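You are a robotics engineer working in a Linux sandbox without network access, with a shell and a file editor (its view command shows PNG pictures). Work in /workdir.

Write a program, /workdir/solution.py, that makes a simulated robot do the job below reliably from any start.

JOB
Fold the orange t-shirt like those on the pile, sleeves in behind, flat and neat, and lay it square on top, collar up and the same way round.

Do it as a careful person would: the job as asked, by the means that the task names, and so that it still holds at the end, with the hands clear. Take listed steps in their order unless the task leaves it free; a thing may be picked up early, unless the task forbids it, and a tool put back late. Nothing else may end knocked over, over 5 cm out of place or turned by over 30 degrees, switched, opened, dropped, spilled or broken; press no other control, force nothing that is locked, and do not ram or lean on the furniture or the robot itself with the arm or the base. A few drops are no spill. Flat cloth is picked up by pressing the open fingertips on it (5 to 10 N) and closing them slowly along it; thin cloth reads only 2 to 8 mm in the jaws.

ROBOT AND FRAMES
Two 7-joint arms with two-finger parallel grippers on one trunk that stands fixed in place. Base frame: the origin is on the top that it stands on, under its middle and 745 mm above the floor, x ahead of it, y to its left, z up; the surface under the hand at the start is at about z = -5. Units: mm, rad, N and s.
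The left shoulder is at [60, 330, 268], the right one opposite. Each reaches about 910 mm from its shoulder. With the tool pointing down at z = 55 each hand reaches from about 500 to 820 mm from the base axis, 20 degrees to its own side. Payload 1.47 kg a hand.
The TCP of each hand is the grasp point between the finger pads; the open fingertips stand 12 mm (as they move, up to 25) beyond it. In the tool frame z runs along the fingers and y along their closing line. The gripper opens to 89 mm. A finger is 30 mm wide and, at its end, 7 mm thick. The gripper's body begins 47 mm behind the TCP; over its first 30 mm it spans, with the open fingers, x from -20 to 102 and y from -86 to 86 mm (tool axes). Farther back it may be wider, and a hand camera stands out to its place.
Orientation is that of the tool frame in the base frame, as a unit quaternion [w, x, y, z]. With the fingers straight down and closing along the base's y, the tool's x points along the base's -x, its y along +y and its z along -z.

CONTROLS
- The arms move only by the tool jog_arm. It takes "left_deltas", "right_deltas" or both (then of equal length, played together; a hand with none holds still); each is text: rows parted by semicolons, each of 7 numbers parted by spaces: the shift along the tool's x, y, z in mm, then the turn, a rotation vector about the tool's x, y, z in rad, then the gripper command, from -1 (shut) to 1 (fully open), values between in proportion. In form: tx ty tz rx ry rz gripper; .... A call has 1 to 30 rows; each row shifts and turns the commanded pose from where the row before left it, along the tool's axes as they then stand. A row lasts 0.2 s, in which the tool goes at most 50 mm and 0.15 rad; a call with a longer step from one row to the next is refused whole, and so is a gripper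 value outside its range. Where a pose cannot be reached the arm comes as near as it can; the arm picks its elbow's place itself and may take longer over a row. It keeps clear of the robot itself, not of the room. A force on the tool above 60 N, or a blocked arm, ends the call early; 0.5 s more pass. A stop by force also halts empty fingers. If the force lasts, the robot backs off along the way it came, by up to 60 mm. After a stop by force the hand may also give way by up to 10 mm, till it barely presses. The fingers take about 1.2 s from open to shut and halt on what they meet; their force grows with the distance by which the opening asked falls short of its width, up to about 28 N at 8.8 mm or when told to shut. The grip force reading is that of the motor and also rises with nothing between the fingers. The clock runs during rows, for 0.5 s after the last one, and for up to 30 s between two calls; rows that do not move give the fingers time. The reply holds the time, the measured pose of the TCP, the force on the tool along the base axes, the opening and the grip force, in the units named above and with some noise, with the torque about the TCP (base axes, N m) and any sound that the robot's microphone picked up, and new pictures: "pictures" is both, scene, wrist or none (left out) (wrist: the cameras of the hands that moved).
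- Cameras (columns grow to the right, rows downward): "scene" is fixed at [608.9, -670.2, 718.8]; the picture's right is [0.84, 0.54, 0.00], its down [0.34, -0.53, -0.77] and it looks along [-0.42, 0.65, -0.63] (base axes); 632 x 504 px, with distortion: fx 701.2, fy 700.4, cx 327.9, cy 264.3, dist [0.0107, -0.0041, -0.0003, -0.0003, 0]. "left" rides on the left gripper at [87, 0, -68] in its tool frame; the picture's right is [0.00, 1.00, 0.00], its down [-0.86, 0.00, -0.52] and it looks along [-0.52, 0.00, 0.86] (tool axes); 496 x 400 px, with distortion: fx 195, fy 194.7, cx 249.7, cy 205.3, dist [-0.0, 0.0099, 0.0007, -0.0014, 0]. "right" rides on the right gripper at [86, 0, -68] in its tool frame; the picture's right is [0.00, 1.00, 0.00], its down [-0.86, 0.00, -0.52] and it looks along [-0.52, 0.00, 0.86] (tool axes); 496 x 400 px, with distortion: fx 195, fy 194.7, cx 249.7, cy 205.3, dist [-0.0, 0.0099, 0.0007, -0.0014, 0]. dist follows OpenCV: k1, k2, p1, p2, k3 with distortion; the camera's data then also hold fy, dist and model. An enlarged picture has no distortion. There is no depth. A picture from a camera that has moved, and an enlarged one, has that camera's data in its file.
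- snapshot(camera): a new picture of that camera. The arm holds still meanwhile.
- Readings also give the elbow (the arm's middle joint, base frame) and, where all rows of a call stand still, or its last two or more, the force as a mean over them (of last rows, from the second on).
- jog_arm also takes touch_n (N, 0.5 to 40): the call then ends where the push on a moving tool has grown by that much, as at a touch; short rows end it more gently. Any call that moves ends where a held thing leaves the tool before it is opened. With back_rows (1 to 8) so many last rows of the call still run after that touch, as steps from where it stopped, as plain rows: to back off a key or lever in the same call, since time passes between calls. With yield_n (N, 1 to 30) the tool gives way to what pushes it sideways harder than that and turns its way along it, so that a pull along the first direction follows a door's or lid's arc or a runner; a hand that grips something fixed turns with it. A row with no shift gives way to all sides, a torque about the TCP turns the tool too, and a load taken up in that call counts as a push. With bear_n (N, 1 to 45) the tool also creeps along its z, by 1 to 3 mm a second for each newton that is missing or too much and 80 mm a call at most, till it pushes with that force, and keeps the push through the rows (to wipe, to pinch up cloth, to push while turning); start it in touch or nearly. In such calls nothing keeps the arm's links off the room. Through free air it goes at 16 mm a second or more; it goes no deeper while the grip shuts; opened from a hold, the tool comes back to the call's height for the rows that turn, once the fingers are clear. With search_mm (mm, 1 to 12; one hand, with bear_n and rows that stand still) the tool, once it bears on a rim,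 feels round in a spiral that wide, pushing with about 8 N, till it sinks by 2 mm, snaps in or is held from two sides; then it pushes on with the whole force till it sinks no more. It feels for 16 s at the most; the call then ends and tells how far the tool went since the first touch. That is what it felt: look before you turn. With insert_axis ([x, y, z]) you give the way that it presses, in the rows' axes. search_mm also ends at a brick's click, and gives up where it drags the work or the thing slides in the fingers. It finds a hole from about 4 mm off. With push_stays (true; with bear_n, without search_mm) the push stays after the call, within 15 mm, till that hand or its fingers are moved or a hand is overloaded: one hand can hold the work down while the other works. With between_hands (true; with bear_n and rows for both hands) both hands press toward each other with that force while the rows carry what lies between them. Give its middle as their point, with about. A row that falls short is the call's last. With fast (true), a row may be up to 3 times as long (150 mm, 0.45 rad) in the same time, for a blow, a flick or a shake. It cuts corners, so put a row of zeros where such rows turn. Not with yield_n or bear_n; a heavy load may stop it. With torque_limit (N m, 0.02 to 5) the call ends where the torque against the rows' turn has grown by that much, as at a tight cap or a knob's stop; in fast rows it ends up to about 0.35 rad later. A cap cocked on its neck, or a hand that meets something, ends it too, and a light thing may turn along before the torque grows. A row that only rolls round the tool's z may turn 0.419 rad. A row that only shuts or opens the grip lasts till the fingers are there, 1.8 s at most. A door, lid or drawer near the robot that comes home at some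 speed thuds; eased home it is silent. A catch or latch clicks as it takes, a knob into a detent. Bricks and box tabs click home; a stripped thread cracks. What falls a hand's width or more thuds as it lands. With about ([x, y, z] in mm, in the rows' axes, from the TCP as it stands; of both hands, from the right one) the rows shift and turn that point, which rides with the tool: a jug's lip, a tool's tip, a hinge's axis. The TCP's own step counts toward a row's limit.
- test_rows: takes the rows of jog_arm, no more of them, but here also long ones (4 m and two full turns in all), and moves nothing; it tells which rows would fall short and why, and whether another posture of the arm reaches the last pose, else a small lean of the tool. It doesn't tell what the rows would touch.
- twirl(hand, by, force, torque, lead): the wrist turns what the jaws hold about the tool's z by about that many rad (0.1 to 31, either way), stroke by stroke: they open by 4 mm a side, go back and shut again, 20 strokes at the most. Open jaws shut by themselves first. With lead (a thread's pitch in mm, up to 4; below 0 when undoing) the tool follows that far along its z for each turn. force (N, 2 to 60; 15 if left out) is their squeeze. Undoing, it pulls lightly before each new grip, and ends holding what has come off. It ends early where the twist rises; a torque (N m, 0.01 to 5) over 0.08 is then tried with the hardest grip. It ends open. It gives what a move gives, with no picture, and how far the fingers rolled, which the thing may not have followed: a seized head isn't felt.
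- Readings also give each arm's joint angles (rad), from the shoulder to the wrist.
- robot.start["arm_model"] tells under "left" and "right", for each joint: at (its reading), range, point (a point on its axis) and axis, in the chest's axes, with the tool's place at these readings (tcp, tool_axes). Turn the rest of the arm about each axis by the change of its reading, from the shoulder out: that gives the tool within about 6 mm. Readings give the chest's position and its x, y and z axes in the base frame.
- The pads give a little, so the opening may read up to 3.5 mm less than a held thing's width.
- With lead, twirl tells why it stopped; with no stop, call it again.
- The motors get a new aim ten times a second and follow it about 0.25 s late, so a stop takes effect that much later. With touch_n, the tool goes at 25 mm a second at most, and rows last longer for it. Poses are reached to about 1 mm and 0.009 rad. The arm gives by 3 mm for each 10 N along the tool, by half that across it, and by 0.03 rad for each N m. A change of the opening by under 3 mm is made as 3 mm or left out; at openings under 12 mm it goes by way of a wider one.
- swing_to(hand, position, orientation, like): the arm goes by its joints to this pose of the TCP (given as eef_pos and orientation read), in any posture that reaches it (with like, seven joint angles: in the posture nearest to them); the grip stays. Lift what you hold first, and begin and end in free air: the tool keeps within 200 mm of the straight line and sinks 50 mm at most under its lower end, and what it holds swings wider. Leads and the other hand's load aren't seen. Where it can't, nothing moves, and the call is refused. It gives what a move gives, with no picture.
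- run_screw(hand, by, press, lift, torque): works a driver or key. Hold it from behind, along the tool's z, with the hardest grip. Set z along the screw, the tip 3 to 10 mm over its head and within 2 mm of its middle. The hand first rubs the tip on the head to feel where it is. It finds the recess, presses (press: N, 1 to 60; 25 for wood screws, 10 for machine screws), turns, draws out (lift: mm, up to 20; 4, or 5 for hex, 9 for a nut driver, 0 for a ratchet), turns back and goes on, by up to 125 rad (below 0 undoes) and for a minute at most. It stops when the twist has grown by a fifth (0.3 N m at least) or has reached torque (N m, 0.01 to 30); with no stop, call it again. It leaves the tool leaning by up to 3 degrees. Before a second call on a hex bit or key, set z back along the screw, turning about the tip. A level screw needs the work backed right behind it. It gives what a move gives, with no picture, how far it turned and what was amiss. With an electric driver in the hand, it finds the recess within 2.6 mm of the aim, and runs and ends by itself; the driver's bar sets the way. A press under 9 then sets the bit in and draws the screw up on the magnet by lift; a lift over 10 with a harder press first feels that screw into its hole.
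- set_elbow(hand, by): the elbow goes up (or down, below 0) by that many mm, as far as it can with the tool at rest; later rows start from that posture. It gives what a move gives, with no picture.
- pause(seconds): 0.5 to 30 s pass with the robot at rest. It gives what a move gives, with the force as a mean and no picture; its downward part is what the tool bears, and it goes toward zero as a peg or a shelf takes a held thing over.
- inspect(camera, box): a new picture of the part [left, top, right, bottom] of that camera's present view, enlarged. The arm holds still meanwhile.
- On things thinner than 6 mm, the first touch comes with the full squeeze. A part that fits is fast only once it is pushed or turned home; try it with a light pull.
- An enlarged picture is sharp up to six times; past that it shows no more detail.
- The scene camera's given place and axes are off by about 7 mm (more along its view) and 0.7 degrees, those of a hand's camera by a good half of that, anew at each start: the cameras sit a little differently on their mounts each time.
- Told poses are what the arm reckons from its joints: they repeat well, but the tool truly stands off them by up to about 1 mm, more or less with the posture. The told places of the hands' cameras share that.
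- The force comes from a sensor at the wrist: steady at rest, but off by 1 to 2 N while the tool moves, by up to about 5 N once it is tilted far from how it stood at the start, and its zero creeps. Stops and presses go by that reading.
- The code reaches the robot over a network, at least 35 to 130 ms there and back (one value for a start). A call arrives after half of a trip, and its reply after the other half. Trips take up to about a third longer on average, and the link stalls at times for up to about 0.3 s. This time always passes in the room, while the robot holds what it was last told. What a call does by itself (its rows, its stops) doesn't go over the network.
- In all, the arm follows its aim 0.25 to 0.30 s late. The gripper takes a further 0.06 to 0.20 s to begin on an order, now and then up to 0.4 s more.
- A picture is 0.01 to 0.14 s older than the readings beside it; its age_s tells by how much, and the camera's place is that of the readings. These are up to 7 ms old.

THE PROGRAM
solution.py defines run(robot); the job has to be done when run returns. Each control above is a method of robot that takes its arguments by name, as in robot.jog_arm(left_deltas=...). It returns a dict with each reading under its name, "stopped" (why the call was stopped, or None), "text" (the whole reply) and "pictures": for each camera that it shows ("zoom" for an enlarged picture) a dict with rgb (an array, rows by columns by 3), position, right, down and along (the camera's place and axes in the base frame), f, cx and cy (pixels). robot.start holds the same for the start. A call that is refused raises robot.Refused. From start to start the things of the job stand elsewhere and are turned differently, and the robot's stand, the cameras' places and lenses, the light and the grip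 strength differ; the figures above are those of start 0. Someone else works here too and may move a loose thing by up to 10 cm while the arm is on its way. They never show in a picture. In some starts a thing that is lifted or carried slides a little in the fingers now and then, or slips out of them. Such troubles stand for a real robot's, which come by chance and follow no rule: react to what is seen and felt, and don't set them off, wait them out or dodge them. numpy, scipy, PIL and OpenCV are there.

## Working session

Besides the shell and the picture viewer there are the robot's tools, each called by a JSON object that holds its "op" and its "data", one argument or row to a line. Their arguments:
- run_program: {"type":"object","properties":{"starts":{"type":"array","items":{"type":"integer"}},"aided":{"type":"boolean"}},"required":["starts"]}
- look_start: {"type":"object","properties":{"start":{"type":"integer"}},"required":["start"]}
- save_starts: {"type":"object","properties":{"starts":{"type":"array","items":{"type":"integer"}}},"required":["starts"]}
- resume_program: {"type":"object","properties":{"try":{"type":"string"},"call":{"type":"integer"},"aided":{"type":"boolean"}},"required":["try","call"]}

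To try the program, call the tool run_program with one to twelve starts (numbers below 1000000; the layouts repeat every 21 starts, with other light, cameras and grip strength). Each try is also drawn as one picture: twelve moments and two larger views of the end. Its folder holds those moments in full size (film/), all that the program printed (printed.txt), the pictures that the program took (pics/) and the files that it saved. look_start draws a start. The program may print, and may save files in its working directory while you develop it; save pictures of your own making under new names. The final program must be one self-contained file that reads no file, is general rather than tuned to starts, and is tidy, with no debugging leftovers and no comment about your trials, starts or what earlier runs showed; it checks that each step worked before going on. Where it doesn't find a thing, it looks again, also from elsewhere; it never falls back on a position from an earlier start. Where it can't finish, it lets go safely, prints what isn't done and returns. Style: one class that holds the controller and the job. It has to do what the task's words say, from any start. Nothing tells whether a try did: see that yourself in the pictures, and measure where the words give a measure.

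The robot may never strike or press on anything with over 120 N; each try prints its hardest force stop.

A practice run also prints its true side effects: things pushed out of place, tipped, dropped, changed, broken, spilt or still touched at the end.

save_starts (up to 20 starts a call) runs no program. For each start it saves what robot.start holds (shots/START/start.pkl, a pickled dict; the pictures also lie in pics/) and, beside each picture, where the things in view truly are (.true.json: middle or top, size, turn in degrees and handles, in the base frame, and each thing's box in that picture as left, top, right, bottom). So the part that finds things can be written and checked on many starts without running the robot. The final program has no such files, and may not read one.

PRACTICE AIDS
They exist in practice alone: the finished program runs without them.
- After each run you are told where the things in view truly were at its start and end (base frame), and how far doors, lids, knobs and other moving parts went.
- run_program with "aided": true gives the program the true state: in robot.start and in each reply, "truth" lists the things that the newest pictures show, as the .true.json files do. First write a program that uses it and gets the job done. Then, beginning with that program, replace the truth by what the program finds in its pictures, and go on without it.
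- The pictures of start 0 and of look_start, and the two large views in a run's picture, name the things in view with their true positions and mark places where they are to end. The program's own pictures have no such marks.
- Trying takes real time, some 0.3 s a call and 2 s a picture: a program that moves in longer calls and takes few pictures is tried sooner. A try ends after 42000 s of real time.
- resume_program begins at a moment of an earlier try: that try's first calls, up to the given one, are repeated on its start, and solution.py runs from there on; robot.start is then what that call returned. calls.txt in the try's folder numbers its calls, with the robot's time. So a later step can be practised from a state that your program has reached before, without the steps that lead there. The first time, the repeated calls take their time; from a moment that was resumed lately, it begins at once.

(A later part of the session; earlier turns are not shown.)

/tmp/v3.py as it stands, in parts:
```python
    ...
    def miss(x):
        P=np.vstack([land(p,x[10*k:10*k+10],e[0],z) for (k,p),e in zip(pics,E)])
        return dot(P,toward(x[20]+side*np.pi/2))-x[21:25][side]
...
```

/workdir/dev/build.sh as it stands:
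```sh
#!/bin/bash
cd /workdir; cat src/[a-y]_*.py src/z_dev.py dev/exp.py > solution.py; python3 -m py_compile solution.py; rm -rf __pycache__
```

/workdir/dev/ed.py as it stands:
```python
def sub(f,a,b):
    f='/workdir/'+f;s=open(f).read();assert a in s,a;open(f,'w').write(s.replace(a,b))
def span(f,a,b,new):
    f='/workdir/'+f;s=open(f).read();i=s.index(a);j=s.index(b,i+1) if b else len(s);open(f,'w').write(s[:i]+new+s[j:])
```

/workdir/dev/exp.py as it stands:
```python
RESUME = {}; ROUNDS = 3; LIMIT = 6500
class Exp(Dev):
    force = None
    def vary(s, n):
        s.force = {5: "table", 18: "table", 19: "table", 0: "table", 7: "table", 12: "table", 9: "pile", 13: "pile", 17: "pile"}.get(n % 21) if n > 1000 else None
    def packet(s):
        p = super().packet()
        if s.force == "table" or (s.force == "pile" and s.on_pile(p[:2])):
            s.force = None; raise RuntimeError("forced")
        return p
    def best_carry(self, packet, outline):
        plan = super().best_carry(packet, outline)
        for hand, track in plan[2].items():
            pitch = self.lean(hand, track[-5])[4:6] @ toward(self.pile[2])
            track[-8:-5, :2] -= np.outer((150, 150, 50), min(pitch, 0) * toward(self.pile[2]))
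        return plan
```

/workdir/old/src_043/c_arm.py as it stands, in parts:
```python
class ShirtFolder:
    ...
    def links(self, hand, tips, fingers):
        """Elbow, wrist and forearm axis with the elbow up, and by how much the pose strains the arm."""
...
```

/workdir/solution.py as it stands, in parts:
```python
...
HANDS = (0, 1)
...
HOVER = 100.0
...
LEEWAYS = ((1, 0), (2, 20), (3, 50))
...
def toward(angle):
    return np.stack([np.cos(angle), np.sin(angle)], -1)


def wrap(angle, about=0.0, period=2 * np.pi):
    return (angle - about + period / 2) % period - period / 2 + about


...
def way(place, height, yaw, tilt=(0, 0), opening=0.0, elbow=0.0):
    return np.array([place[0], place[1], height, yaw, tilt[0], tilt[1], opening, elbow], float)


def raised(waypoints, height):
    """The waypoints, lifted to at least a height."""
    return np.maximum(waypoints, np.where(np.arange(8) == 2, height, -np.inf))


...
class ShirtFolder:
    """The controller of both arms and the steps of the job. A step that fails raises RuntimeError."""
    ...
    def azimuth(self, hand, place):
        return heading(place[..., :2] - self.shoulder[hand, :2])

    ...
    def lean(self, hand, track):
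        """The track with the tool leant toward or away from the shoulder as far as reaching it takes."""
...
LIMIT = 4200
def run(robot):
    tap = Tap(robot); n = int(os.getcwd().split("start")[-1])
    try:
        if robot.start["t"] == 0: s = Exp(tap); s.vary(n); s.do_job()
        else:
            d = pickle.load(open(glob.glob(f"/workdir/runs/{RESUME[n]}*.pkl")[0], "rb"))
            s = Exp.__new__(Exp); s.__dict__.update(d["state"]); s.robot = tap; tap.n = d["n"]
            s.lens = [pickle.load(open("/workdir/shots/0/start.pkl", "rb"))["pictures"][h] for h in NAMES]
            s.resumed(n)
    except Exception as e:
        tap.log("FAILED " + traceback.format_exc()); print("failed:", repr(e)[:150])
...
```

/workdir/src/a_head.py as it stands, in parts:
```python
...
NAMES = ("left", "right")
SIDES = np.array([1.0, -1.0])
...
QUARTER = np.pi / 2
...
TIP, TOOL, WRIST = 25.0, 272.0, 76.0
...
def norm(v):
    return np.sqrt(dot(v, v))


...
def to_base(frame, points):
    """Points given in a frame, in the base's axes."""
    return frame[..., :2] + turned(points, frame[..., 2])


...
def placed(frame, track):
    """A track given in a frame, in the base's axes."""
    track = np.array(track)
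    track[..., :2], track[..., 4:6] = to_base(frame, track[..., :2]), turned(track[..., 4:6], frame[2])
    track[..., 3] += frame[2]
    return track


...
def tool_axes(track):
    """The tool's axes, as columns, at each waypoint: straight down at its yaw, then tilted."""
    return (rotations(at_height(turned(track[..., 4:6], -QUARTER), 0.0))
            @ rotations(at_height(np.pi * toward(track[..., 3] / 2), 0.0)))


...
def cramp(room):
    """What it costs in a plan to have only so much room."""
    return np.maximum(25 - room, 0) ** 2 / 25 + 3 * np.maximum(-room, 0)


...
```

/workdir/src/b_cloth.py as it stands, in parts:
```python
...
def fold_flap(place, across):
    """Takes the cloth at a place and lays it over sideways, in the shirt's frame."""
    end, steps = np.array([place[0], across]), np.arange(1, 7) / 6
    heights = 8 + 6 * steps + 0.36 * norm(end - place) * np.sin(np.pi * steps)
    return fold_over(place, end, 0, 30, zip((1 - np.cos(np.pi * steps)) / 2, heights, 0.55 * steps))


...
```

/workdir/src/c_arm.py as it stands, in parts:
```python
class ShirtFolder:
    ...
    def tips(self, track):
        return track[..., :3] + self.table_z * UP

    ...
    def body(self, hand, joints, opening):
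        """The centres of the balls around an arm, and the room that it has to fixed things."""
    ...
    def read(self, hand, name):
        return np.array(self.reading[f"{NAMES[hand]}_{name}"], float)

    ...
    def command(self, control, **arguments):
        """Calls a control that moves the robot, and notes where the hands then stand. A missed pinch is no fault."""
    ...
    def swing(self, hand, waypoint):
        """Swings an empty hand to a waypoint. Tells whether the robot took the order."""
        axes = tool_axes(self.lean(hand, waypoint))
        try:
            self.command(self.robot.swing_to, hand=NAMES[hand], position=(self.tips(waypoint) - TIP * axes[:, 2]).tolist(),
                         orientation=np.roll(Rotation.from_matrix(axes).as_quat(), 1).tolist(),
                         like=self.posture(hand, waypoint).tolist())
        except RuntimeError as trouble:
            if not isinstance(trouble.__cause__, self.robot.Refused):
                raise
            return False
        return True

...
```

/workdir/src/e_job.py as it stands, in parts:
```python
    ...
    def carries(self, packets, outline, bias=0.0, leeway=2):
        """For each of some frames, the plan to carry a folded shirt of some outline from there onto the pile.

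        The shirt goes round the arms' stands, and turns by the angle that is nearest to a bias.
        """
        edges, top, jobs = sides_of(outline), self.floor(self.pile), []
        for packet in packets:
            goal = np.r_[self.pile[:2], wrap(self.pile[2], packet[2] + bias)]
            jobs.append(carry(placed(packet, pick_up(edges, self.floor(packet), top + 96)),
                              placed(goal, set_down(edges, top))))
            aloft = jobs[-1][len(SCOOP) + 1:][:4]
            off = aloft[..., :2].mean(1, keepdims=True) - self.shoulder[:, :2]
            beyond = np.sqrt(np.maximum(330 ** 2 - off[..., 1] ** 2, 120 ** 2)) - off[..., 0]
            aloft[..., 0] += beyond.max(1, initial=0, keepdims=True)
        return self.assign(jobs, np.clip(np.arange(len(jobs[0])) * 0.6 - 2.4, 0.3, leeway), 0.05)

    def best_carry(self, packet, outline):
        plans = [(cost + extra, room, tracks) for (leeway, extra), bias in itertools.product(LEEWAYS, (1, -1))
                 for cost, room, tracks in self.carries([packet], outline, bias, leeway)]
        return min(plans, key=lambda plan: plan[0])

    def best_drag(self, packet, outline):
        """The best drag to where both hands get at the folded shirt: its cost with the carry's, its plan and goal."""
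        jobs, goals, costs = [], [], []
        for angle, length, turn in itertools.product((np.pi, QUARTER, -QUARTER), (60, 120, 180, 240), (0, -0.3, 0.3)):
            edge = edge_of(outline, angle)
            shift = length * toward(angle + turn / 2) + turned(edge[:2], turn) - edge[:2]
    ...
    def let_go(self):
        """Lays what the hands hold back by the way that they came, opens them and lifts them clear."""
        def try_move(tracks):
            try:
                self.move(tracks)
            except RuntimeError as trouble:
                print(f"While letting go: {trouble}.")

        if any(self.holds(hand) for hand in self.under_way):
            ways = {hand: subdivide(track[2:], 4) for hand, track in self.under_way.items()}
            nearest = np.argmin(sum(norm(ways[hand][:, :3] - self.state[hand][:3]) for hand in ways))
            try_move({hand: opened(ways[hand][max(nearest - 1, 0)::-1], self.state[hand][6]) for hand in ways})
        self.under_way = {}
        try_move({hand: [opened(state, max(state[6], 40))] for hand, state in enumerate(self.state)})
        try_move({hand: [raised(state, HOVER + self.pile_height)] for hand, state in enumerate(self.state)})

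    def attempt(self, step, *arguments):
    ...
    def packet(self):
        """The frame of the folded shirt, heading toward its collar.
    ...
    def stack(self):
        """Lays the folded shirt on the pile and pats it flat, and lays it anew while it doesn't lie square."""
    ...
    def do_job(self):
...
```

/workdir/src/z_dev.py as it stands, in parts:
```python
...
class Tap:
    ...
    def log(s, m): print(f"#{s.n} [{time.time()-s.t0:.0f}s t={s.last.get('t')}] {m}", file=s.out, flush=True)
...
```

```bash
cd /workdir && grep -n -B10 -A3 "did not catch" runs/078_start21017/log.txt | cut -c1-250 | head -50; cat dev/seq2.py; cat dev/meas.py; cat dev/fin.py
```

```text
202-#167 [6525s t=649.2]   swing<swing<swing_in_turn<approach<reach  214 320 113 o=27.9 F=0 -0 0 q=-0.1 -0.6 0.0 2.9 0.1 1.3 -1.2 | 419 -61 116 o=27.6 F=0 0 0 q=0.8 0.1 -0.1 2.3 -0.0 0.8 -1.4
203-#168 [6534s t=650.6]   move<take_hold<hang<free_hem  216 321 17 o=29.2 F=1 0 4 q=-0.1 -0.2 0.0 3.0 0.2 0.8 -1.3 | 419 -60 20 o=27.6 F=0 -0 2 q=0.6 0.3 0.0 2.3 -0.1 0.5 -1.4
204-#169 [6675s t=658.8]   move<take_hold<hang<free_hem  214 319 19 o=0.0 F=-2 -1 10 q=-0.1 -0.2 0.0 3.0 0.2 0.8 -1.3 | 421 -60 19 o=4.0 F=1 1 7 q=0.6 0.3 0.0 2.3 -0.1 0.5 -1.4
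205-#170 [6717s t=661.2]   move<take_hold<hang<free_hem  214 319 20 o=26.4 F=-0 -0 2 q=-0.1 -0.2 0.0 3.0 0.2 0.8 -1.3 | 421 -60 19 o=4.0 F=1 1 7 q=0.6 0.3 0.0 2.3 -0.1 0.5 -1.4
206-#171 [6736s t=662.2]   move<take_hold<hang<free_hem  217 321 15 o=41.2 F=1 0 3 q=-0.1 -0.2 0.0 3.0 0.2 0.8 -1.3 | 421 -60 19 o=4.0 F=2 1 7 q=0.6 0.3 0.0 2.3 -0.1 0.5 -1.4
207-#172 [6963s t=675.2]   move<take_hold<hang<free_hem  211 318 13 o=19.6 F=-1 -2 8 q=-0.1 -0.2 0.0 3.0 0.2 0.8 -1.3 | 421 -60 19 o=4.0 F=2 1 7 q=0.6 0.3 0.0 2.3 -0.1 0.5 -1.4
208-#173 [6996s t=677.1]   move<take_hold<hang<free_hem  212 318 15 o=26.8 F=-0 -0 3 q=-0.1 -0.2 0.0 3.0 0.2 0.8 -1.3 | 421 -60 19 o=4.0 F=2 1 7 q=0.6 0.3 0.0 2.3 -0.1 0.5 -1.4
209-#174 [7010s t=678.1]   move<take_hold<hang<free_hem  214 320 13 o=55.6 F=1 0 3 q=-0.1 -0.2 0.0 3.0 0.2 0.8 -1.3 | 420 -60 19 o=4.0 F=2 0 5 q=0.6 0.3 0.0 2.3 -0.1 0.5 -1.4
210-#175 [7135s t=686.9]   move<take_hold<hang<free_hem  211 318 11 o=23.7 F=-1 -0 8 q=-0.1 -0.2 -0.0 3.0 0.2 0.8 -1.3 | 420 -60 19 o=4.0 F=2 1 6 q=0.6 0.3 0.0 2.3 -0.1 0.5 -1.4
211-#176 [7168s t=689.3]   move<take_hold<hang<free_hem  212 319 14 o=26.0 F=-1 0 2 q=-0.1 -0.2 -0.0 3.0 0.2 0.8 -1.3 | 420 -60 19 o=4.0 F=2 1 6 q=0.6 0.3 0.0 2.3 -0.1 0.5 -1.4
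212:#176 [7168s t=689.3] TROUBLE free_hem: the fingers did not catch the cloth
213-#177 [7179s t=690.1]   move<try_move<let_go  212 320 18 o=25.6 F=-0 -1 2 q=-0.1 -0.2 0.0 3.0 0.2 0.8 -1.3 | 416 -62 21 o=4.0 F=0 0 0 q=0.6 0.3 0.0 2.3 -0.1 0.6 -1.4
214-#178 [7194s t=691.5]   move<try_move<let_go  212 320 18 o=40.4 F=-0 -1 2 q=-0.1 -0.2 0.0 3.0 0.2 0.8 -1.3 | 417 -62 22 o=40.0 F=0 0 -0 q=0.6 0.3 0.0 2.3 -0.1 0.6 -1.4
215-#179 [7203s t=692.9]   move<try_move<let_go  212 320 153 o=39.6 F=0 -0 -0 q=-0.1 -0.7 -0.0 2.8 0.1 1.4 -1.2 | 416 -63 156 o=40.0 F=0 0 -0 q=0.6 0.0 0.0 2.2 -0.0 0.9 -1.4
"""one row per run: looks from after the first trouble that matches"""
import sys;sys.path.insert(0,'/workdir/dev')
from show import *
cols,size=int(sys.argv[2]),int(sys.argv[3]);key=sys.argv[4] if len(sys.argv)>4 else '';ims=[];Ls=[]
for pat in sys.argv[1].split(','):
    F=[f for f in files(pat) if 'pile' not in f and 'packet' not in f];full=open(F[0].rsplit('/',1)[0]+'/log.txt').read();full=full[full.index(key):]
    F=[f for f in F if 'LOOK '+f.rsplit('/',1)[1][:-4] in full][:cols]
    for f in F:
        im,px,d,s=top(f,size,320)
        for t in d['truth'] or []:
            if t['name'].startswith('orange'):
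                for p,c in zip(px(np.array(t['own_corners']+[t['neck']])[:,:2]),[(255,0,0)]*2+[(0,200,0)]*2+[(255,255,255)]): cv2.circle(im,tuple(map(int,p)),3,c,-1)
        log=full.split('LOOK '+f.rsplit('/',1)[1][:-4])[1].split('LOOK')[0]
        for h,x,y in re.findall(r'(\d):\[(-?[\d.]+), (-?[\d.]+)\]',log): cv2.circle(im,tuple(map(int,px([[float(x),float(y)]])[0])),7,(0,0,255),1)
        if 'TROUBLE' in log: cv2.putText(im,log.split('TROUBLE')[1].split('\n')[0].split(':')[-1][:26],(0,size-12),0,.38,(0,255,255),1)
        ims.append(im);Ls.append(label(f)[-15:] if len(ims)%cols!=1 else label(f))
    for _ in range(cols-len(F)): ims.append(np.zeros_like(im));Ls.append('')
mont(ims,'/workdir/dev/m.png',cols,labels=Ls)
import sys;sys.path.insert(0,'/workdir/dev')
from show import *
def seen(f):
    d,s=load(f);pl=d['places'];c=(pl.min(0)+pl.max(0))/2
    cells,w=s.warmth([(d['hand'],d['pic'])],c,np.abs(pl-c).max()+80,d['height'])
    return d,s,cells,w,outline_of(cells,w>.45)
if __name__=='__main__':
  for f in files(sys.argv[1]):
    d,s,cells,w,o=seen(f)
    if area(o)>50000: continue
    p,h=fit_box(o,s.frame[2]+np.pi);q=to_frame(p,o);cq=to_frame(p,cells)
    em=cq[(outside_box(cq,h)<-14)&(w<.2)]
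    ps=s.pile_shape;op=to_frame(s.pile,o);ob=outside_box(q,h)
    print(f[14:17],label(f)[:14].ljust(14),'size',(2*(h-s.pile_half+3)).round(),'ext',(np.ptp(q,axis=0)-np.ptp(ps,axis=0)).round(),f'jut {ob.max():.0f}@{q[ob.argmax()].round()} dent {-ob.min():.0f} fill {area(o)/np.prod(np.ptp(q,axis=0)):.2f}/{area(ps)/np.prod(np.ptp(ps,axis=0)):.2f} lack {-depth_in(q,ps).min():.0f} emblem',em.mean(0).round(),'edges',(np.r_[op.max(0)-ps.max(0),op.min(0)-ps.min(0)]).round() if norm(p[:2]-s.pile[:2])<60 else '')
"""final views in the pile's measured frame"""
import sys;sys.path.insert(0,'/workdir/dev')
from show import *
def fin(f,size=400):
    d,s=load(f);fr=s.pile
    im,px,d,s=top(f,size,170,fr[2],fr[:2],55)
    cv2.polylines(im,[px(to_base(fr,box(s.pile_half)))],True,(255,255,255),1)
    for t in d['truth'] or []:
        if t['name'].startswith('orange'):
            cv2.putText(im,f"th {t['top_z']-s.table_z-42:.0f} mid {t['centre'][2]-s.table_z-42:.0f}",(130,size-8),0,.5,(0,0,0),1)
            for p in px(np.array(t['corners'])[:,:2]): cv2.circle(im,tuple(map(int,p)),3,(0,255,255),-1)
    return im
if __name__=='__main__':
    F=files(sys.argv[1]);mont([fin(f) for f in F]+[cv2.resize(cv2.imread(g),(400,320)) for g in sys.argv[2:]],'/workdir/dev/m.png',5,labels=[f.split('/')[-2][:4]+label(f) for f in F]+[g[5:] for g in sys.argv[2:]])
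```

```bash
cd /workdir && python3 - <<'E'
import glob,re,numpy as np
R=[]
for f in sorted(glob.glob('runs/07[0-8]*/log.txt')):
    P=[(np.array(m[0].split(),float),float(m[1])) for m in re.findall(r'PACKET \[([^\]]*)\] (-?[\d.]+)',open(f).read())]
    for a,b in zip(P,P[1:]):
        if np.hypot(*a[0])>80 and np.hypot(*b[0])<40: R.append((a[1],b[1],b[0],f.split('/')[1],int(f.split('/')[1].split('start')[1])%21))
for r in sorted(R,key=lambda r:r[0]): print(r)
E
head -20 runs/078_start21012/calls.txt | cut -c1-200
```

```text
(-2.07, -0.16, array([-8.,  6.]), '077_start233', 2)
(-2.07, -0.09, array([3., 2.]), '078_start21002', 2)
(-1.92, -0.01, array([ 0., -4.]), '078_start21013', 13)
(-1.74, -0.02, array([0., 1.]), '077_start245', 14)
(-1.73, -0.04, array([-5.,  3.]), '077_start246', 15)
(-1.72, 0.01, array([1., 9.]), '070_start225', 15)
(-1.72, -0.05, array([-3.,  1.]), '071_start225', 15)
(-1.72, -0.04, array([-2.,  5.]), '072_start225', 15)
(-1.72, 0.0, array([-1.,  7.]), '073_start225', 15)
(-1.72, 0.01, array([-1.,  7.]), '074_start225', 15)
(-1.72, 0.03, array([-1., 10.]), '075_start225', 15)
(-1.72, -0.01, array([-4.,  7.]), '076_start225', 15)
(-1.56, -0.11, array([2., 1.]), '078_start21023', 2)
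(-1.55, -0.04, array([-1.,  0.]), '077_start237', 6)
(-0.87, 0.06, array([-7.,  3.]), '078_start21006', 6)
(-0.87, -0.02, array([-6., -4.]), '078_start21017', 17)
(0.86, -0.03, array([-4., -6.]), '077_start241', 10)
(1.0, 0.04, array([2., 5.]), '078_start21009', 9)
(1.17, -0.02, array([-0., -7.]), '077_start234', 3)
(1.27, 0.01, array([-4., -2.]), '077_start232', 1)
(1.39, 0.05, array([-4., -1.]), '077_start247', 16)
1 2.0 s jog_arm
2 5.1 s jog_arm
3 8.1 s jog_arm
4 11.1 s jog_arm
5 15.4 s jog_arm
6 17.4 s swing_to
7 20.9 s swing_to
8 22.0 s jog_arm
9 26.9 s jog_arm
10 28.1 s jog_arm
11 32.0 s jog_arm
12 34.4 s swing_to
13 38.4 s swing_to
14 39.4 s jog_arm
15 43.6 s jog_arm
16 44.8 s jog_arm
17 47.6 s swing_to
18 49.6 s jog_arm
19 49.6 s inspect
20 81.1 s jog_arm
```

```bash
cd /workdir && python3 - <<'E'
import sys;sys.path.insert(0,'dev')
from ed import *
sub('src/e_job.py','''        The shirt goes round the arms' stands, and turns by the angle that is nearest to a bias.
        """''','''        The shirt goes round the arms' stands and turns by the angle nearest to a bias, lagging a little behind.
        """''')
sub('src/e_job.py','''            goal = np.r_[self.pile[:2], wrap(self.pile[2], packet[2] + bias)]
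''','''            goal = np.r_[self.pile[:2], packet[2] + 1.025 * wrap(self.pile[2] - packet[2], bias)]
''')
sub('src/e_job.py','''    def best_carry(self, packet, outline):
        plans = [(cost + extra, room, tracks) for (leeway, extra), bias in itertools.product(LEEWAYS, (1, -1))
                 for cost, room, tracks in self.carries([packet], outline, bias, leeway)]
        return min(plans, key=lambda plan: plan[0])
''','''    def best_carry(self, packet, outline):
        """The best plan to carry the folded shirt. A hand that dips the collar comes down less aslant, to spare it."""
        plans = [(cost + extra, room, tracks) for (leeway, extra), bias in itertools.product(LEEWAYS, (1, -1))
                 for cost, room, tracks in self.carries([packet], outline, bias, leeway)]
        plan, ahead = min(plans, key=lambda plan: plan[0]), toward(self.pile[2])
        for hand, track in plan[2].items():
            dip = min(self.lean(hand, track[-5])[4:6] @ ahead, 0)
            track[-8:-5, :2] -= np.outer((150, 150, 50), dip * ahead)
        return plan
''')
sub('src/e_job.py','''        try_move({hand: [raised(state, HOVER + self.pile_height)] for hand, state in enumerate(self.state)})
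''','''        for hand, outward in itertools.product(HANDS, (0, 80, -80)):
            state = self.state[hand]
            if state[2] < HOVER + 20:
                aside = way(outward * toward(self.azimuth(hand, state)), 0, 0)
                try_move({hand: [raised(state + aside, HOVER + self.pile_height)]})
''')
open('dev/exp.py','w').write('''RESUME = {}; LIMIT = 9000
class Exp(Dev):
    def vary(s, n): pass
''')
open('src/final_tail.txt','w').write('''

def run(robot):
    ShirtFolder(robot).do_job()
''')
open('dev/final.sh','w').write('''#!/bin/bash
cd /workdir; cat src/[a-y]_*.py src/final_tail.txt > solution.py; python3 -m py_compile solution.py; rm -rf __pycache__
''')
E
bash dev/final.sh; awk 'length>120{print FILENAME":"FNR": "length" "$0}' src/[a-y]_*.py; python3 -m pyflakes solution.py 2>&1 | head
```

```text
src/b_cloth.py:130: 121     return np.stack([fold_flap(corner, 2 * crease - corner[1] - 3 * side), fold_flap(sleeve, 2 * crease - sleeve[1])], 1)
src/b_cloth.py:147: 126     arch = ((0.02, 35, 0), (0.13, 55, 0.1), (0.29, 60, 0.24), (0.48, 70, 0.4), (0.69, 120, 0.4), (0.9, 88, 0.4), (1, 22, 0.4))
src/b_cloth.py:169: 127     return placed(edge, [way((-inward, 0), floor + height, QUARTER, (-0.42, 0), opening) for inward, height, opening in steps])
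src/c_arm.py:13: 123         self.model_places = np.array([[*model["point"], model["tcp"]] for model in models]) + robot.start["chest position"]
src/c_arm.py:48: 122         step = (effects @ np.linalg.solve(effects.swapaxes(-1, -2) @ effects + 1e-3 * np.eye(6), miss[..., None]))[..., 0]
src/c_arm.py:68: 126             level = norm(tips[..., :2] - TOOL * np.sinc(angle / np.pi)[..., None] * track[..., 4:6]) - WRIST * np.cos(outward)
src/c_arm.py:84: 126         off = (pivots[..., link, :] * along[:, None] + pivots[..., joint, :] * inward[:, None]) * SIDES[hand][..., None, None]
src/c_arm.py:259: 123             self.command(self.robot.swing_to, hand=NAMES[hand], position=(self.tips(waypoint) - TIP * axes[:, 2]).tolist(),
src/c_arm.py:270: 124         centres, room = self.body(hand, np.linspace(postures[hand][:, None], postures[hand][None], 14), self.state[hand][6])
src/c_arm.py:297: 131             costs[tuple(links[hand])] = np.where(free, 3 + turn[..., None] + cramp(room - 10).mean(0) + cramp(room).max(0), np.inf)
src/c_arm.py:326: 125         jobs = [np.array([[way(place, height, yaw)] for height in (start + 50, start, max(end, 0))]) for yaw in (0, QUARTER)]
src/e_job.py:310: 121             end = np.r_[to_base(start, np.where(np.abs(shift) < length, np.clip(shift, -length / 4, length / 4), shift)),
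python3.13: No module named pyflakes
```

```bash
cd /workdir && python3 - <<'E'
import sys;sys.path.insert(0,'dev')
from ed import *
sub('src/e_job.py','''        for hand, outward in itertools.product(HANDS, (0, 80, -80)):
            state = self.state[hand]
            if state[2] < HOVER + 20:
                aside = way(outward * toward(self.azimuth(hand, state)), 0, 0)
                try_move({hand: [raised(state + aside, HOVER + self.pile_height)]})
''','''        try_move({hand: [raised(state, HOVER + self.pile_height)] for hand, state in enumerate(self.state)})
        # An arm that can't rise straight is folded or stretched too far.
        for hand, outward in itertools.product(HANDS, (0, 60, -60)):
            if self.state[hand][2] < HOVER:
                aside = way(outward * toward(self.azimuth(hand, self.state[hand])), 0, 0)
                try_move({hand: [raised(self.state[hand] + aside, HOVER + self.pile_height)]})
''')
sub('src/b_cloth.py','''    return np.stack([fold_flap(corner, 2 * crease - corner[1] - 3 * side), fold_flap(sleeve, 2 * crease - sleeve[1])], 1)
''','''    tracks = [fold_flap(corner, 2 * crease - corner[1] - 3 * side), fold_flap(sleeve, 2 * crease - sleeve[1])]
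    return np.stack(tracks, 1)
''')
sub('src/b_cloth.py','''    arch = ((0.02, 35, 0), (0.13, 55, 0.1), (0.29, 60, 0.24), (0.48, 70, 0.4), (0.69, 120, 0.4), (0.9, 88, 0.4), (1, 22, 0.4))
''','''    arch = ((0.02, 35, 0), (0.13, 55, 0.1), (0.29, 60, 0.24), (0.48, 70, 0.4),
            (0.69, 120, 0.4), (0.9, 88, 0.4), (1, 22, 0.4))
''')
sub('src/b_cloth.py','''    return placed(edge, [way((-inward, 0), floor + height, QUARTER, (-0.42, 0), opening) for inward, height, opening in steps])
''','''    return placed(edge, [way((-inward, 0), floor + height, QUARTER, (-0.42, 0), opening)
                         for inward, height, opening in steps])
''')
sub('src/c_arm.py','''        self.model_places = np.array([[*model["point"], model["tcp"]] for model in models]) + robot.start["chest position"]
''','''        self.model_places = np.array([[*model["point"], model["tcp"]] for model in models], float)
        self.model_places += robot.start["chest position"]
''')
sub('src/c_arm.py','''        step = (effects @ np.linalg.solve(effects.swapaxes(-1, -2) @ effects + 1e-3 * np.eye(6), miss[..., None]))[..., 0]
''','''        damped = effects.swapaxes(-1, -2) @ effects + 1e-3 * np.eye(6)
        step = (effects @ np.linalg.solve(damped, miss[..., None]))[..., 0]
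''')
sub('src/c_arm.py','''            level = norm(tips[..., :2] - TOOL * np.sinc(angle / np.pi)[..., None] * track[..., 4:6]) - WRIST * np.cos(outward)
''','''            overhang = TOOL * np.sinc(angle / np.pi)[..., None] * track[..., 4:6]
            level = norm(tips[..., :2] - overhang) - WRIST * np.cos(outward)
''')
sub('src/c_arm.py','''        off = (pivots[..., link, :] * along[:, None] + pivots[..., joint, :] * inward[:, None]) * SIDES[hand][..., None, None]
''','''        off = pivots[..., link, :] * along[:, None] + pivots[..., joint, :] * inward[:, None]
        off *= SIDES[hand][..., None, None]
''')
sub('src/c_arm.py','''        axes = tool_axes(self.lean(hand, waypoint))
        try:
            self.command(self.robot.swing_to, hand=NAMES[hand], position=(self.tips(waypoint) - TIP * axes[:, 2]).tolist(),
''','''        axes = tool_axes(self.lean(hand, waypoint))
        position = self.tips(waypoint) - TIP * axes[:, 2]
        try:
            self.command(self.robot.swing_to, hand=NAMES[hand], position=position.tolist(),
''')
sub('src/c_arm.py','''        centres, room = self.body(hand, np.linspace(postures[hand][:, None], postures[hand][None], 14), self.state[hand][6])
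''','''        swings = np.linspace(postures[hand][:, None], postures[hand][None], 14)
        centres, room = self.body(hand, swings, self.state[hand][6])
''')
sub('src/c_arm.py','''            costs[tuple(links[hand])] = np.where(free, 3 + turn[..., None] + cramp(room - 10).mean(0) + cramp(room).max(0), np.inf)
''','''            cost = 3 + turn[..., None] + cramp(room - 10).mean(0) + cramp(room).max(0)
            costs[tuple(links[hand])] = np.where(free, cost, np.inf)
''')
sub('src/c_arm.py','''        jobs = [np.array([[way(place, height, yaw)] for height in (start + 50, start, max(end, 0))]) for yaw in (0, QUARTER)]
''','''        heights = (start + 50, start, max(end, 0))
        jobs = [np.array([[way(place, height, yaw)] for height in heights]) for yaw in (0, QUARTER)]
''')
sub('src/e_job.py','''            end = np.r_[to_base(start, np.where(np.abs(shift) < length, np.clip(shift, -length / 4, length / 4), shift)),
                        start[2] + np.clip(wrap(goal[2] - start[2]), -length / 500, length / 500)]
''','''            shift = np.where(np.abs(shift) < length, np.clip(shift, -length / 4, length / 4), shift)
            turn = np.clip(wrap(goal[2] - start[2]), -length / 500, length / 500)
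            end = np.r_[to_base(start, shift), start[2] + turn]
''')
E
bash dev/build.sh; awk 'length>120{print FILENAME":"FNR": "length" "$0}' src/[a-y]_*.py; cat dev/dr.sh; timeout 560 bash dev/dr.sh 4 7 2>&1 | tail -30
```

```text
cd /workdir; dev/build.sh; python3 dev/dry.py $@ 2>&1 | grep -v "^Done" | uniq | cut -c1-220 | tail -60; cd /tmp/mock; for i in ${@:-$(seq 0 19)}; do grep -H "WHY.*=" start$i/log.txt | sed 's/.log.txt.*WHY//' | head -4; done
The orange shirt lies folded on the pile.
4 t 202.4 calls 96 cpu 93 rooms 25/0 32/0 21/1 21/7 20/1 9/18 9/14 20/5 sites 76 61 10 1 55 least [13. 23.  9.] [84. 13. 71.]
The orange shirt lies folded on the pile.
7 t 227.3 calls 108 cpu 99 rooms 26/0 22/0 15/7 19/7 16/7 16/19 13/22 20/9 31/0 20/13 sites 234 123 43 13 133 least [ -5. -16.   7.] [106.  18.  79.]
```

{"op": "run_program", "data": {
  "starts": [20,42001,42003,42004,42008,42010,42011,42014,42015,42016,42002,42009]
}}

```text
start 20: the program ran to its end; ended at 484 s after 140 calls; force stops 0; side effects: none; picture: runs/079_start20/film.png
truly, at the start (base frame, mm): orange t-shirt middle [255.0, -284.0, 19.0], its own corners (two of the hem, then the upper outer ends) [[238.0, -276.0, -5.0], [269.0, -335.0, -5.0], [289.0, -373.0, -1.0], [193.0, -207.0, -5.0]], the middle of its top edge [250.0, -399.0, -5.0], 24% lying open; folded blue t-shirt middle [309.0, 124.0, 25.0], turned 89.0 degrees; folded green t-shirt middle [298.0, 121.0, 4.0], turned 86.0 degrees
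truly, at the end (base frame, mm): orange t-shirt middle [326.0, 129.0, 48.0], its own corners (two of the hem, then the upper outer ends) [[253.0, 117.0, 40.0], [272.0, 178.0, 43.0], [291.0, 112.0, 64.0], [273.0, 104.0, 61.0]], the middle of its top edge [211.0, 128.0, 37.0], 28% lying open
The orange shirt lies folded on the pile.

start 42001: the program ran to its end; ended at 432 s after 129 calls; force stops 0; side effects: none; picture: runs/079_start42001/film.png
truly, at the start (base frame, mm): orange t-shirt middle [223.0, -232.0, 25.0], its own corners (two of the hem, then the upper outer ends) [[204.0, -233.0, 0.0], [259.0, -271.0, 0.0], [294.0, -295.0, 4.0], [132.0, -192.0, 0.0]], the middle of its top edge [272.0, -336.0, 1.0], 24% lying open; folded blue t-shirt middle [278.0, 181.0, 30.0], turned 96.0 degrees; folded green t-shirt middle [266.0, 170.0, 9.0], turned 93.0 degrees
truly, at the end (base frame, mm): orange t-shirt middle [293.0, 183.0, 53.0], its own corners (two of the hem, then the upper outer ends) [[211.0, 162.0, 49.0], [205.0, 217.0, 45.0], [284.0, 127.0, 66.0], [299.0, 187.0, 55.0]], the middle of its top edge [179.0, 182.0, 42.0], 26% lying open
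The orange shirt lies folded on the pile.

start 42003: the program ran to its end; ended at 871 s after 217 calls; force stops 0; side effects: none; picture: runs/079_start42003/film.png
truly, at the start (base frame, mm): orange t-shirt middle [205.0, -68.0, 26.0], its own corners (two of the hem, then the upper outer ends) [[186.0, -69.0, 1.0], [241.0, -107.0, 1.0], [276.0, -131.0, 5.0], [114.0, -29.0, 1.0]], the middle of its top edge [253.0, -172.0, 1.0], 24% lying open; folded blue t-shirt middle [309.0, 326.0, 31.0], turned 117.0 degrees; folded green t-shirt middle [303.0, 321.0, 10.0], turned 114.0 degrees
truly, at the end (base frame, mm): orange t-shirt middle [313.0, 333.0, 53.0], its own corners (two of the hem, then the upper outer ends) [[251.0, 273.0, 52.0], [230.0, 338.0, 49.0], [267.0, 323.0, 60.0], [302.0, 328.0, 50.0]], the middle of its top edge [219.0, 273.0, 43.0], 28% lying open
Trouble in free_hem: stopped in row 4 (right hand): the held thing left the tool; the commanded pose is now the measured one.
The orange shirt lies folded on the pile.

start 42004: the program ran to its end; ended at 373 s after 115 calls; force stops 0; side effects: none; picture: runs/079_start42004/film.png
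truly, at the start (base frame, mm): orange t-shirt middle [266.0, -110.0, 18.0], its own corners (two of the hem, then the upper outer ends) [[285.0, -113.0, -7.0], [241.0, -63.0, -7.0], [212.0, -32.0, -3.0], [345.0, -170.0, -7.0]], the middle of its top edge [244.0, 3.0, -6.0], 24% lying open; folded blue t-shirt middle [256.0, -481.0, 23.0], turned -92.0 degrees; folded green t-shirt middle [267.0, -477.0, 2.0], turned -95.0 degrees
truly, at the end (base frame, mm): orange t-shirt middle [246.0, -483.0, 46.0], its own corners (two of the hem, then the upper outer ends) [[316.0, -480.0, 37.0], [321.0, -527.0, 37.0], [305.0, -478.0, 58.0], [275.0, -529.0, 44.0]], the middle of its top edge [359.0, -493.0, 35.0], 27% lying open
The orange shirt lies folded on the pile.

start 42008: the program ran to its end; ended at 558 s after 153 calls; force stops 0; side effects: none; picture: runs/079_start42008/film.png
truly, at the start (base frame, mm): orange t-shirt middle [347.0, 0.0, 21.0], its own corners (two of the hem, then the upper outer ends) [[331.0, 11.0, -4.0], [351.0, -53.0, -3.0], [363.0, -93.0, 1.0], [301.0, 88.0, -4.0]], the middle of its top edge [320.0, -111.0, -3.0], 24% lying open; folded blue t-shirt middle [317.0, 396.0, 26.0], turned 100.0 degrees; folded green t-shirt middle [308.0, 389.0, 5.0], turned 97.0 degrees
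truly, at the end (base frame, mm): orange t-shirt middle [336.0, 406.0, 50.0], its own corners (two of the hem, then the upper outer ends) [[274.0, 354.0, 39.0], [243.0, 437.0, 38.0], [298.0, 382.0, 66.0], [351.0, 394.0, 45.0]], the middle of its top edge [233.0, 373.0, 39.0], 26% lying open
The orange shirt lies folded on the pile.

start 42010: the program ran to its end; ended at 449 s after 122 calls; force stops 0; side effects: none; picture: runs/079_start42010/film.png
truly, at the start (base frame, mm): orange t-shirt middle [303.0, -188.0, 18.0], its own corners (two of the hem, then the upper outer ends) [[287.0, -199.0, -6.0], [353.0, -205.0, -6.0], [396.0, -208.0, -2.0], [205.0, -199.0, -7.0]], the middle of its top edge [396.0, -255.0, -6.0], 24% lying open
truly, at the end (base frame, mm): orange t-shirt middle [308.0, 315.0, 46.0], its own corners (two of the hem, then the upper outer ends) [[264.0, 276.0, 37.0], [246.0, 295.0, 44.0], [309.0, 258.0, 53.0], [277.0, 293.0, 56.0]], the middle of its top edge [220.0, 233.0, 36.0], 28% lying open
The orange shirt lies folded on the pile.

start 42011: the program ran to its end; ended at 384 s after 114 calls; force stops 0; side effects: none; picture: runs/079_start42011/film.png
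truly, at the start (base frame, mm): orange t-shirt middle [267.0, 179.0, 24.0], its own corners (two of the hem, then the upper outer ends) [[250.0, 187.0, -1.0], [279.0, 127.0, -1.0], [298.0, 89.0, 3.0], [207.0, 257.0, -1.0]], the middle of its top edge [258.0, 64.0, -1.0], 24% lying open; folded blue t-shirt middle [349.0, 539.0, 29.0], turned 96.0 degrees; folded green t-shirt middle [338.0, 530.0, 8.0], turned 94.0 degrees
truly, at the end (base frame, mm): orange t-shirt middle [364.0, 544.0, 53.0], its own corners (two of the hem, then the upper outer ends) [[287.0, 501.0, 44.0], [307.0, 561.0, 46.0], [378.0, 529.0, 52.0], [332.0, 565.0, 51.0]], the middle of its top edge [255.0, 536.0, 41.0], 25% lying open
The orange shirt lies folded on the pile.

start 42014: the program ran to its end; ended at 465 s after 138 calls; force stops 0; side effects: none; picture: runs/079_start42014/film.png
truly, at the start (base frame, mm): orange t-shirt middle [163.0, 78.0, 18.0], its own corners (two of the hem, then the upper outer ends) [[145.0, 81.0, -6.0], [190.0, 32.0, -6.0], [219.0, 1.0, -2.0], [83.0, 135.0, -7.0]], the middle of its top edge [189.0, -34.0, -6.0], 24% lying open; folded blue t-shirt middle [394.0, 403.0, 24.0], turned 75.0 degrees; folded green t-shirt middle [380.0, 398.0, 3.0], turned 72.0 degrees
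truly, at the end (base frame, mm): orange t-shirt middle [421.0, 405.0, 47.0], its own corners (two of the hem, then the upper outer ends) [[333.0, 387.0, 41.0], [378.0, 461.0, 42.0], [417.0, 416.0, 40.0], [469.0, 385.0, 39.0]], the middle of its top edge [305.0, 407.0, 36.0], 26% lying open
The orange shirt lies folded on the pile.

start 42015: the program ran to its end; ended at 369 s after 77 calls; force stops 0; side effects: wh pile was pushed out of place; picture: runs/079_start42015/film.png
truly, at the start (base frame, mm): orange t-shirt middle [113.0, -155.0, 25.0], its own corners (two of the hem, then the upper outer ends) [[129.0, -144.0, 1.0], [62.0, -141.0, 1.0], [20.0, -140.0, 5.0], [211.0, -139.0, 1.0]], the middle of its top edge [16.0, -94.0, 1.0], 24% lying open; folded blue t-shirt middle [443.0, -270.0, 31.0], turned -24.0 degrees; folded green t-shirt middle [443.0, -259.0, 10.0], turned -26.0 degrees
truly, at the end (base frame, mm): orange t-shirt middle [315.0, -200.0, 4.0], its own corners (two of the hem, then the upper outer ends) [[460.0, -421.0, 13.0], [162.0, -419.0, 12.0], [83.0, -86.0, 7.0], [544.0, -93.0, 7.0]], the middle of its top edge [316.0, -3.0, 3.0], 97% lying open; folded blue t-shirt middle [686.0, -332.0, 31.0], turned -24.0 degrees; folded green t-shirt middle [688.0, -321.0, 10.0], turned -26.0 degrees
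Trouble in turn_over: there is no free way for the arms.
Trouble in fold_and_stack: there is no free way for the arms.
Trouble in fold_and_stack: there is no free way for the arms.
Trouble in fold_and_stack: there is no free way for the arms.
Trouble in fold_and_stack: there is no free way for the arms.
Trouble in fold_and_stack: there is no free way for the arms.
Trouble in slide_pile: there is no free way for the arms.
Trouble in slide_pile: there is no free way for the arms.
Trouble in slide_pile: there is no free way for the arms.
Trouble in slide_pile: there is no free way for the arms.
Not done: the pile is not back in its place.
Not done: the orange shirt does not lie neatly folded on the pile.

start 42016: the program ran to its end; ended at 452 s after 124 calls; force stops 0; side effects: none; picture: runs/079_start42016/film.png
truly, at the start (base frame, mm): orange t-shirt middle [177.0, -138.0, 20.0], its own corners (two of the hem, then the upper outer ends) [[194.0, -145.0, -5.0], [162.0, -86.0, -4.0], [141.0, -50.0, 0.0], [241.0, -213.0, -5.0]], the middle of its top edge [180.0, -23.0, -4.0], 24% lying open
truly, at the end (base frame, mm): orange t-shirt middle [43.0, -571.0, 50.0], its own corners (two of the hem, then the upper outer ends) [[108.0, -565.0, 40.0], [84.0, -627.0, 42.0], [122.0, -599.0, 54.0], [53.0, -612.0, 48.0]], the middle of its top edge [129.0, -589.0, 37.0], 25% lying open
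The orange shirt lies folded on the pile.

start 42002: the program ran to its end; ended at 538 s after 159 calls; force stops 0; side effects: none; picture: runs/079_start42002/film.png
truly, at the start (base frame, mm): orange t-shirt middle [212.0, -137.0, 17.0], its own corners (two of the hem, then the upper outer ends) [[229.0, -130.0, -7.0], [166.0, -110.0, -7.0], [125.0, -97.0, -3.0], [310.0, -147.0, -8.0]], the middle of its top edge [135.0, -51.0, -7.0], 24% lying open; folded blue t-shirt middle [429.0, -591.0, 22.0], turned -36.0 degrees; folded green t-shirt middle [428.0, -575.0, 1.0], turned -38.0 degrees
truly, at the end (base frame, mm): orange t-shirt middle [419.0, -604.0, 47.0], its own corners (two of the hem, then the upper outer ends) [[443.0, -520.0, 35.0], [494.0, -558.0, 45.0], [398.0, -567.0, 54.0], [460.0, -587.0, 39.0]], the middle of its top edge [500.0, -518.0, 35.0], 27% lying open
Trouble in shift: the arms have no room for the next step.
The orange shirt lies folded on the pile.

start 42009: the program ran to its end; ended at 698 s after 177 calls; force stops 0; side effects: none; picture: runs/079_start42009/film.png
truly, at the start (base frame, mm): orange t-shirt middle [240.0, -14.0, 24.0], its own corners (two of the hem, then the upper outer ends) [[258.0, -7.0, 0.0], [195.0, 14.0, 0.0], [154.0, 26.0, 4.0], [339.0, -25.0, 0.0]], the middle of its top edge [164.0, 72.0, 0.0], 24% lying open; folded blue t-shirt middle [277.0, -471.0, 30.0], turned -102.0 degrees; folded green t-shirt middle [287.0, -474.0, 9.0], turned -105.0 degrees
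truly, at the end (base frame, mm): orange t-shirt middle [263.0, -466.0, 53.0], its own corners (two of the hem, then the upper outer ends) [[352.0, -469.0, 47.0], [342.0, -510.0, 47.0], [228.0, -496.0, 50.0], [287.0, -470.0, 45.0]], the middle of its top edge [375.0, -495.0, 42.0], 27% lying open
The orange shirt lies folded on the pile.
```

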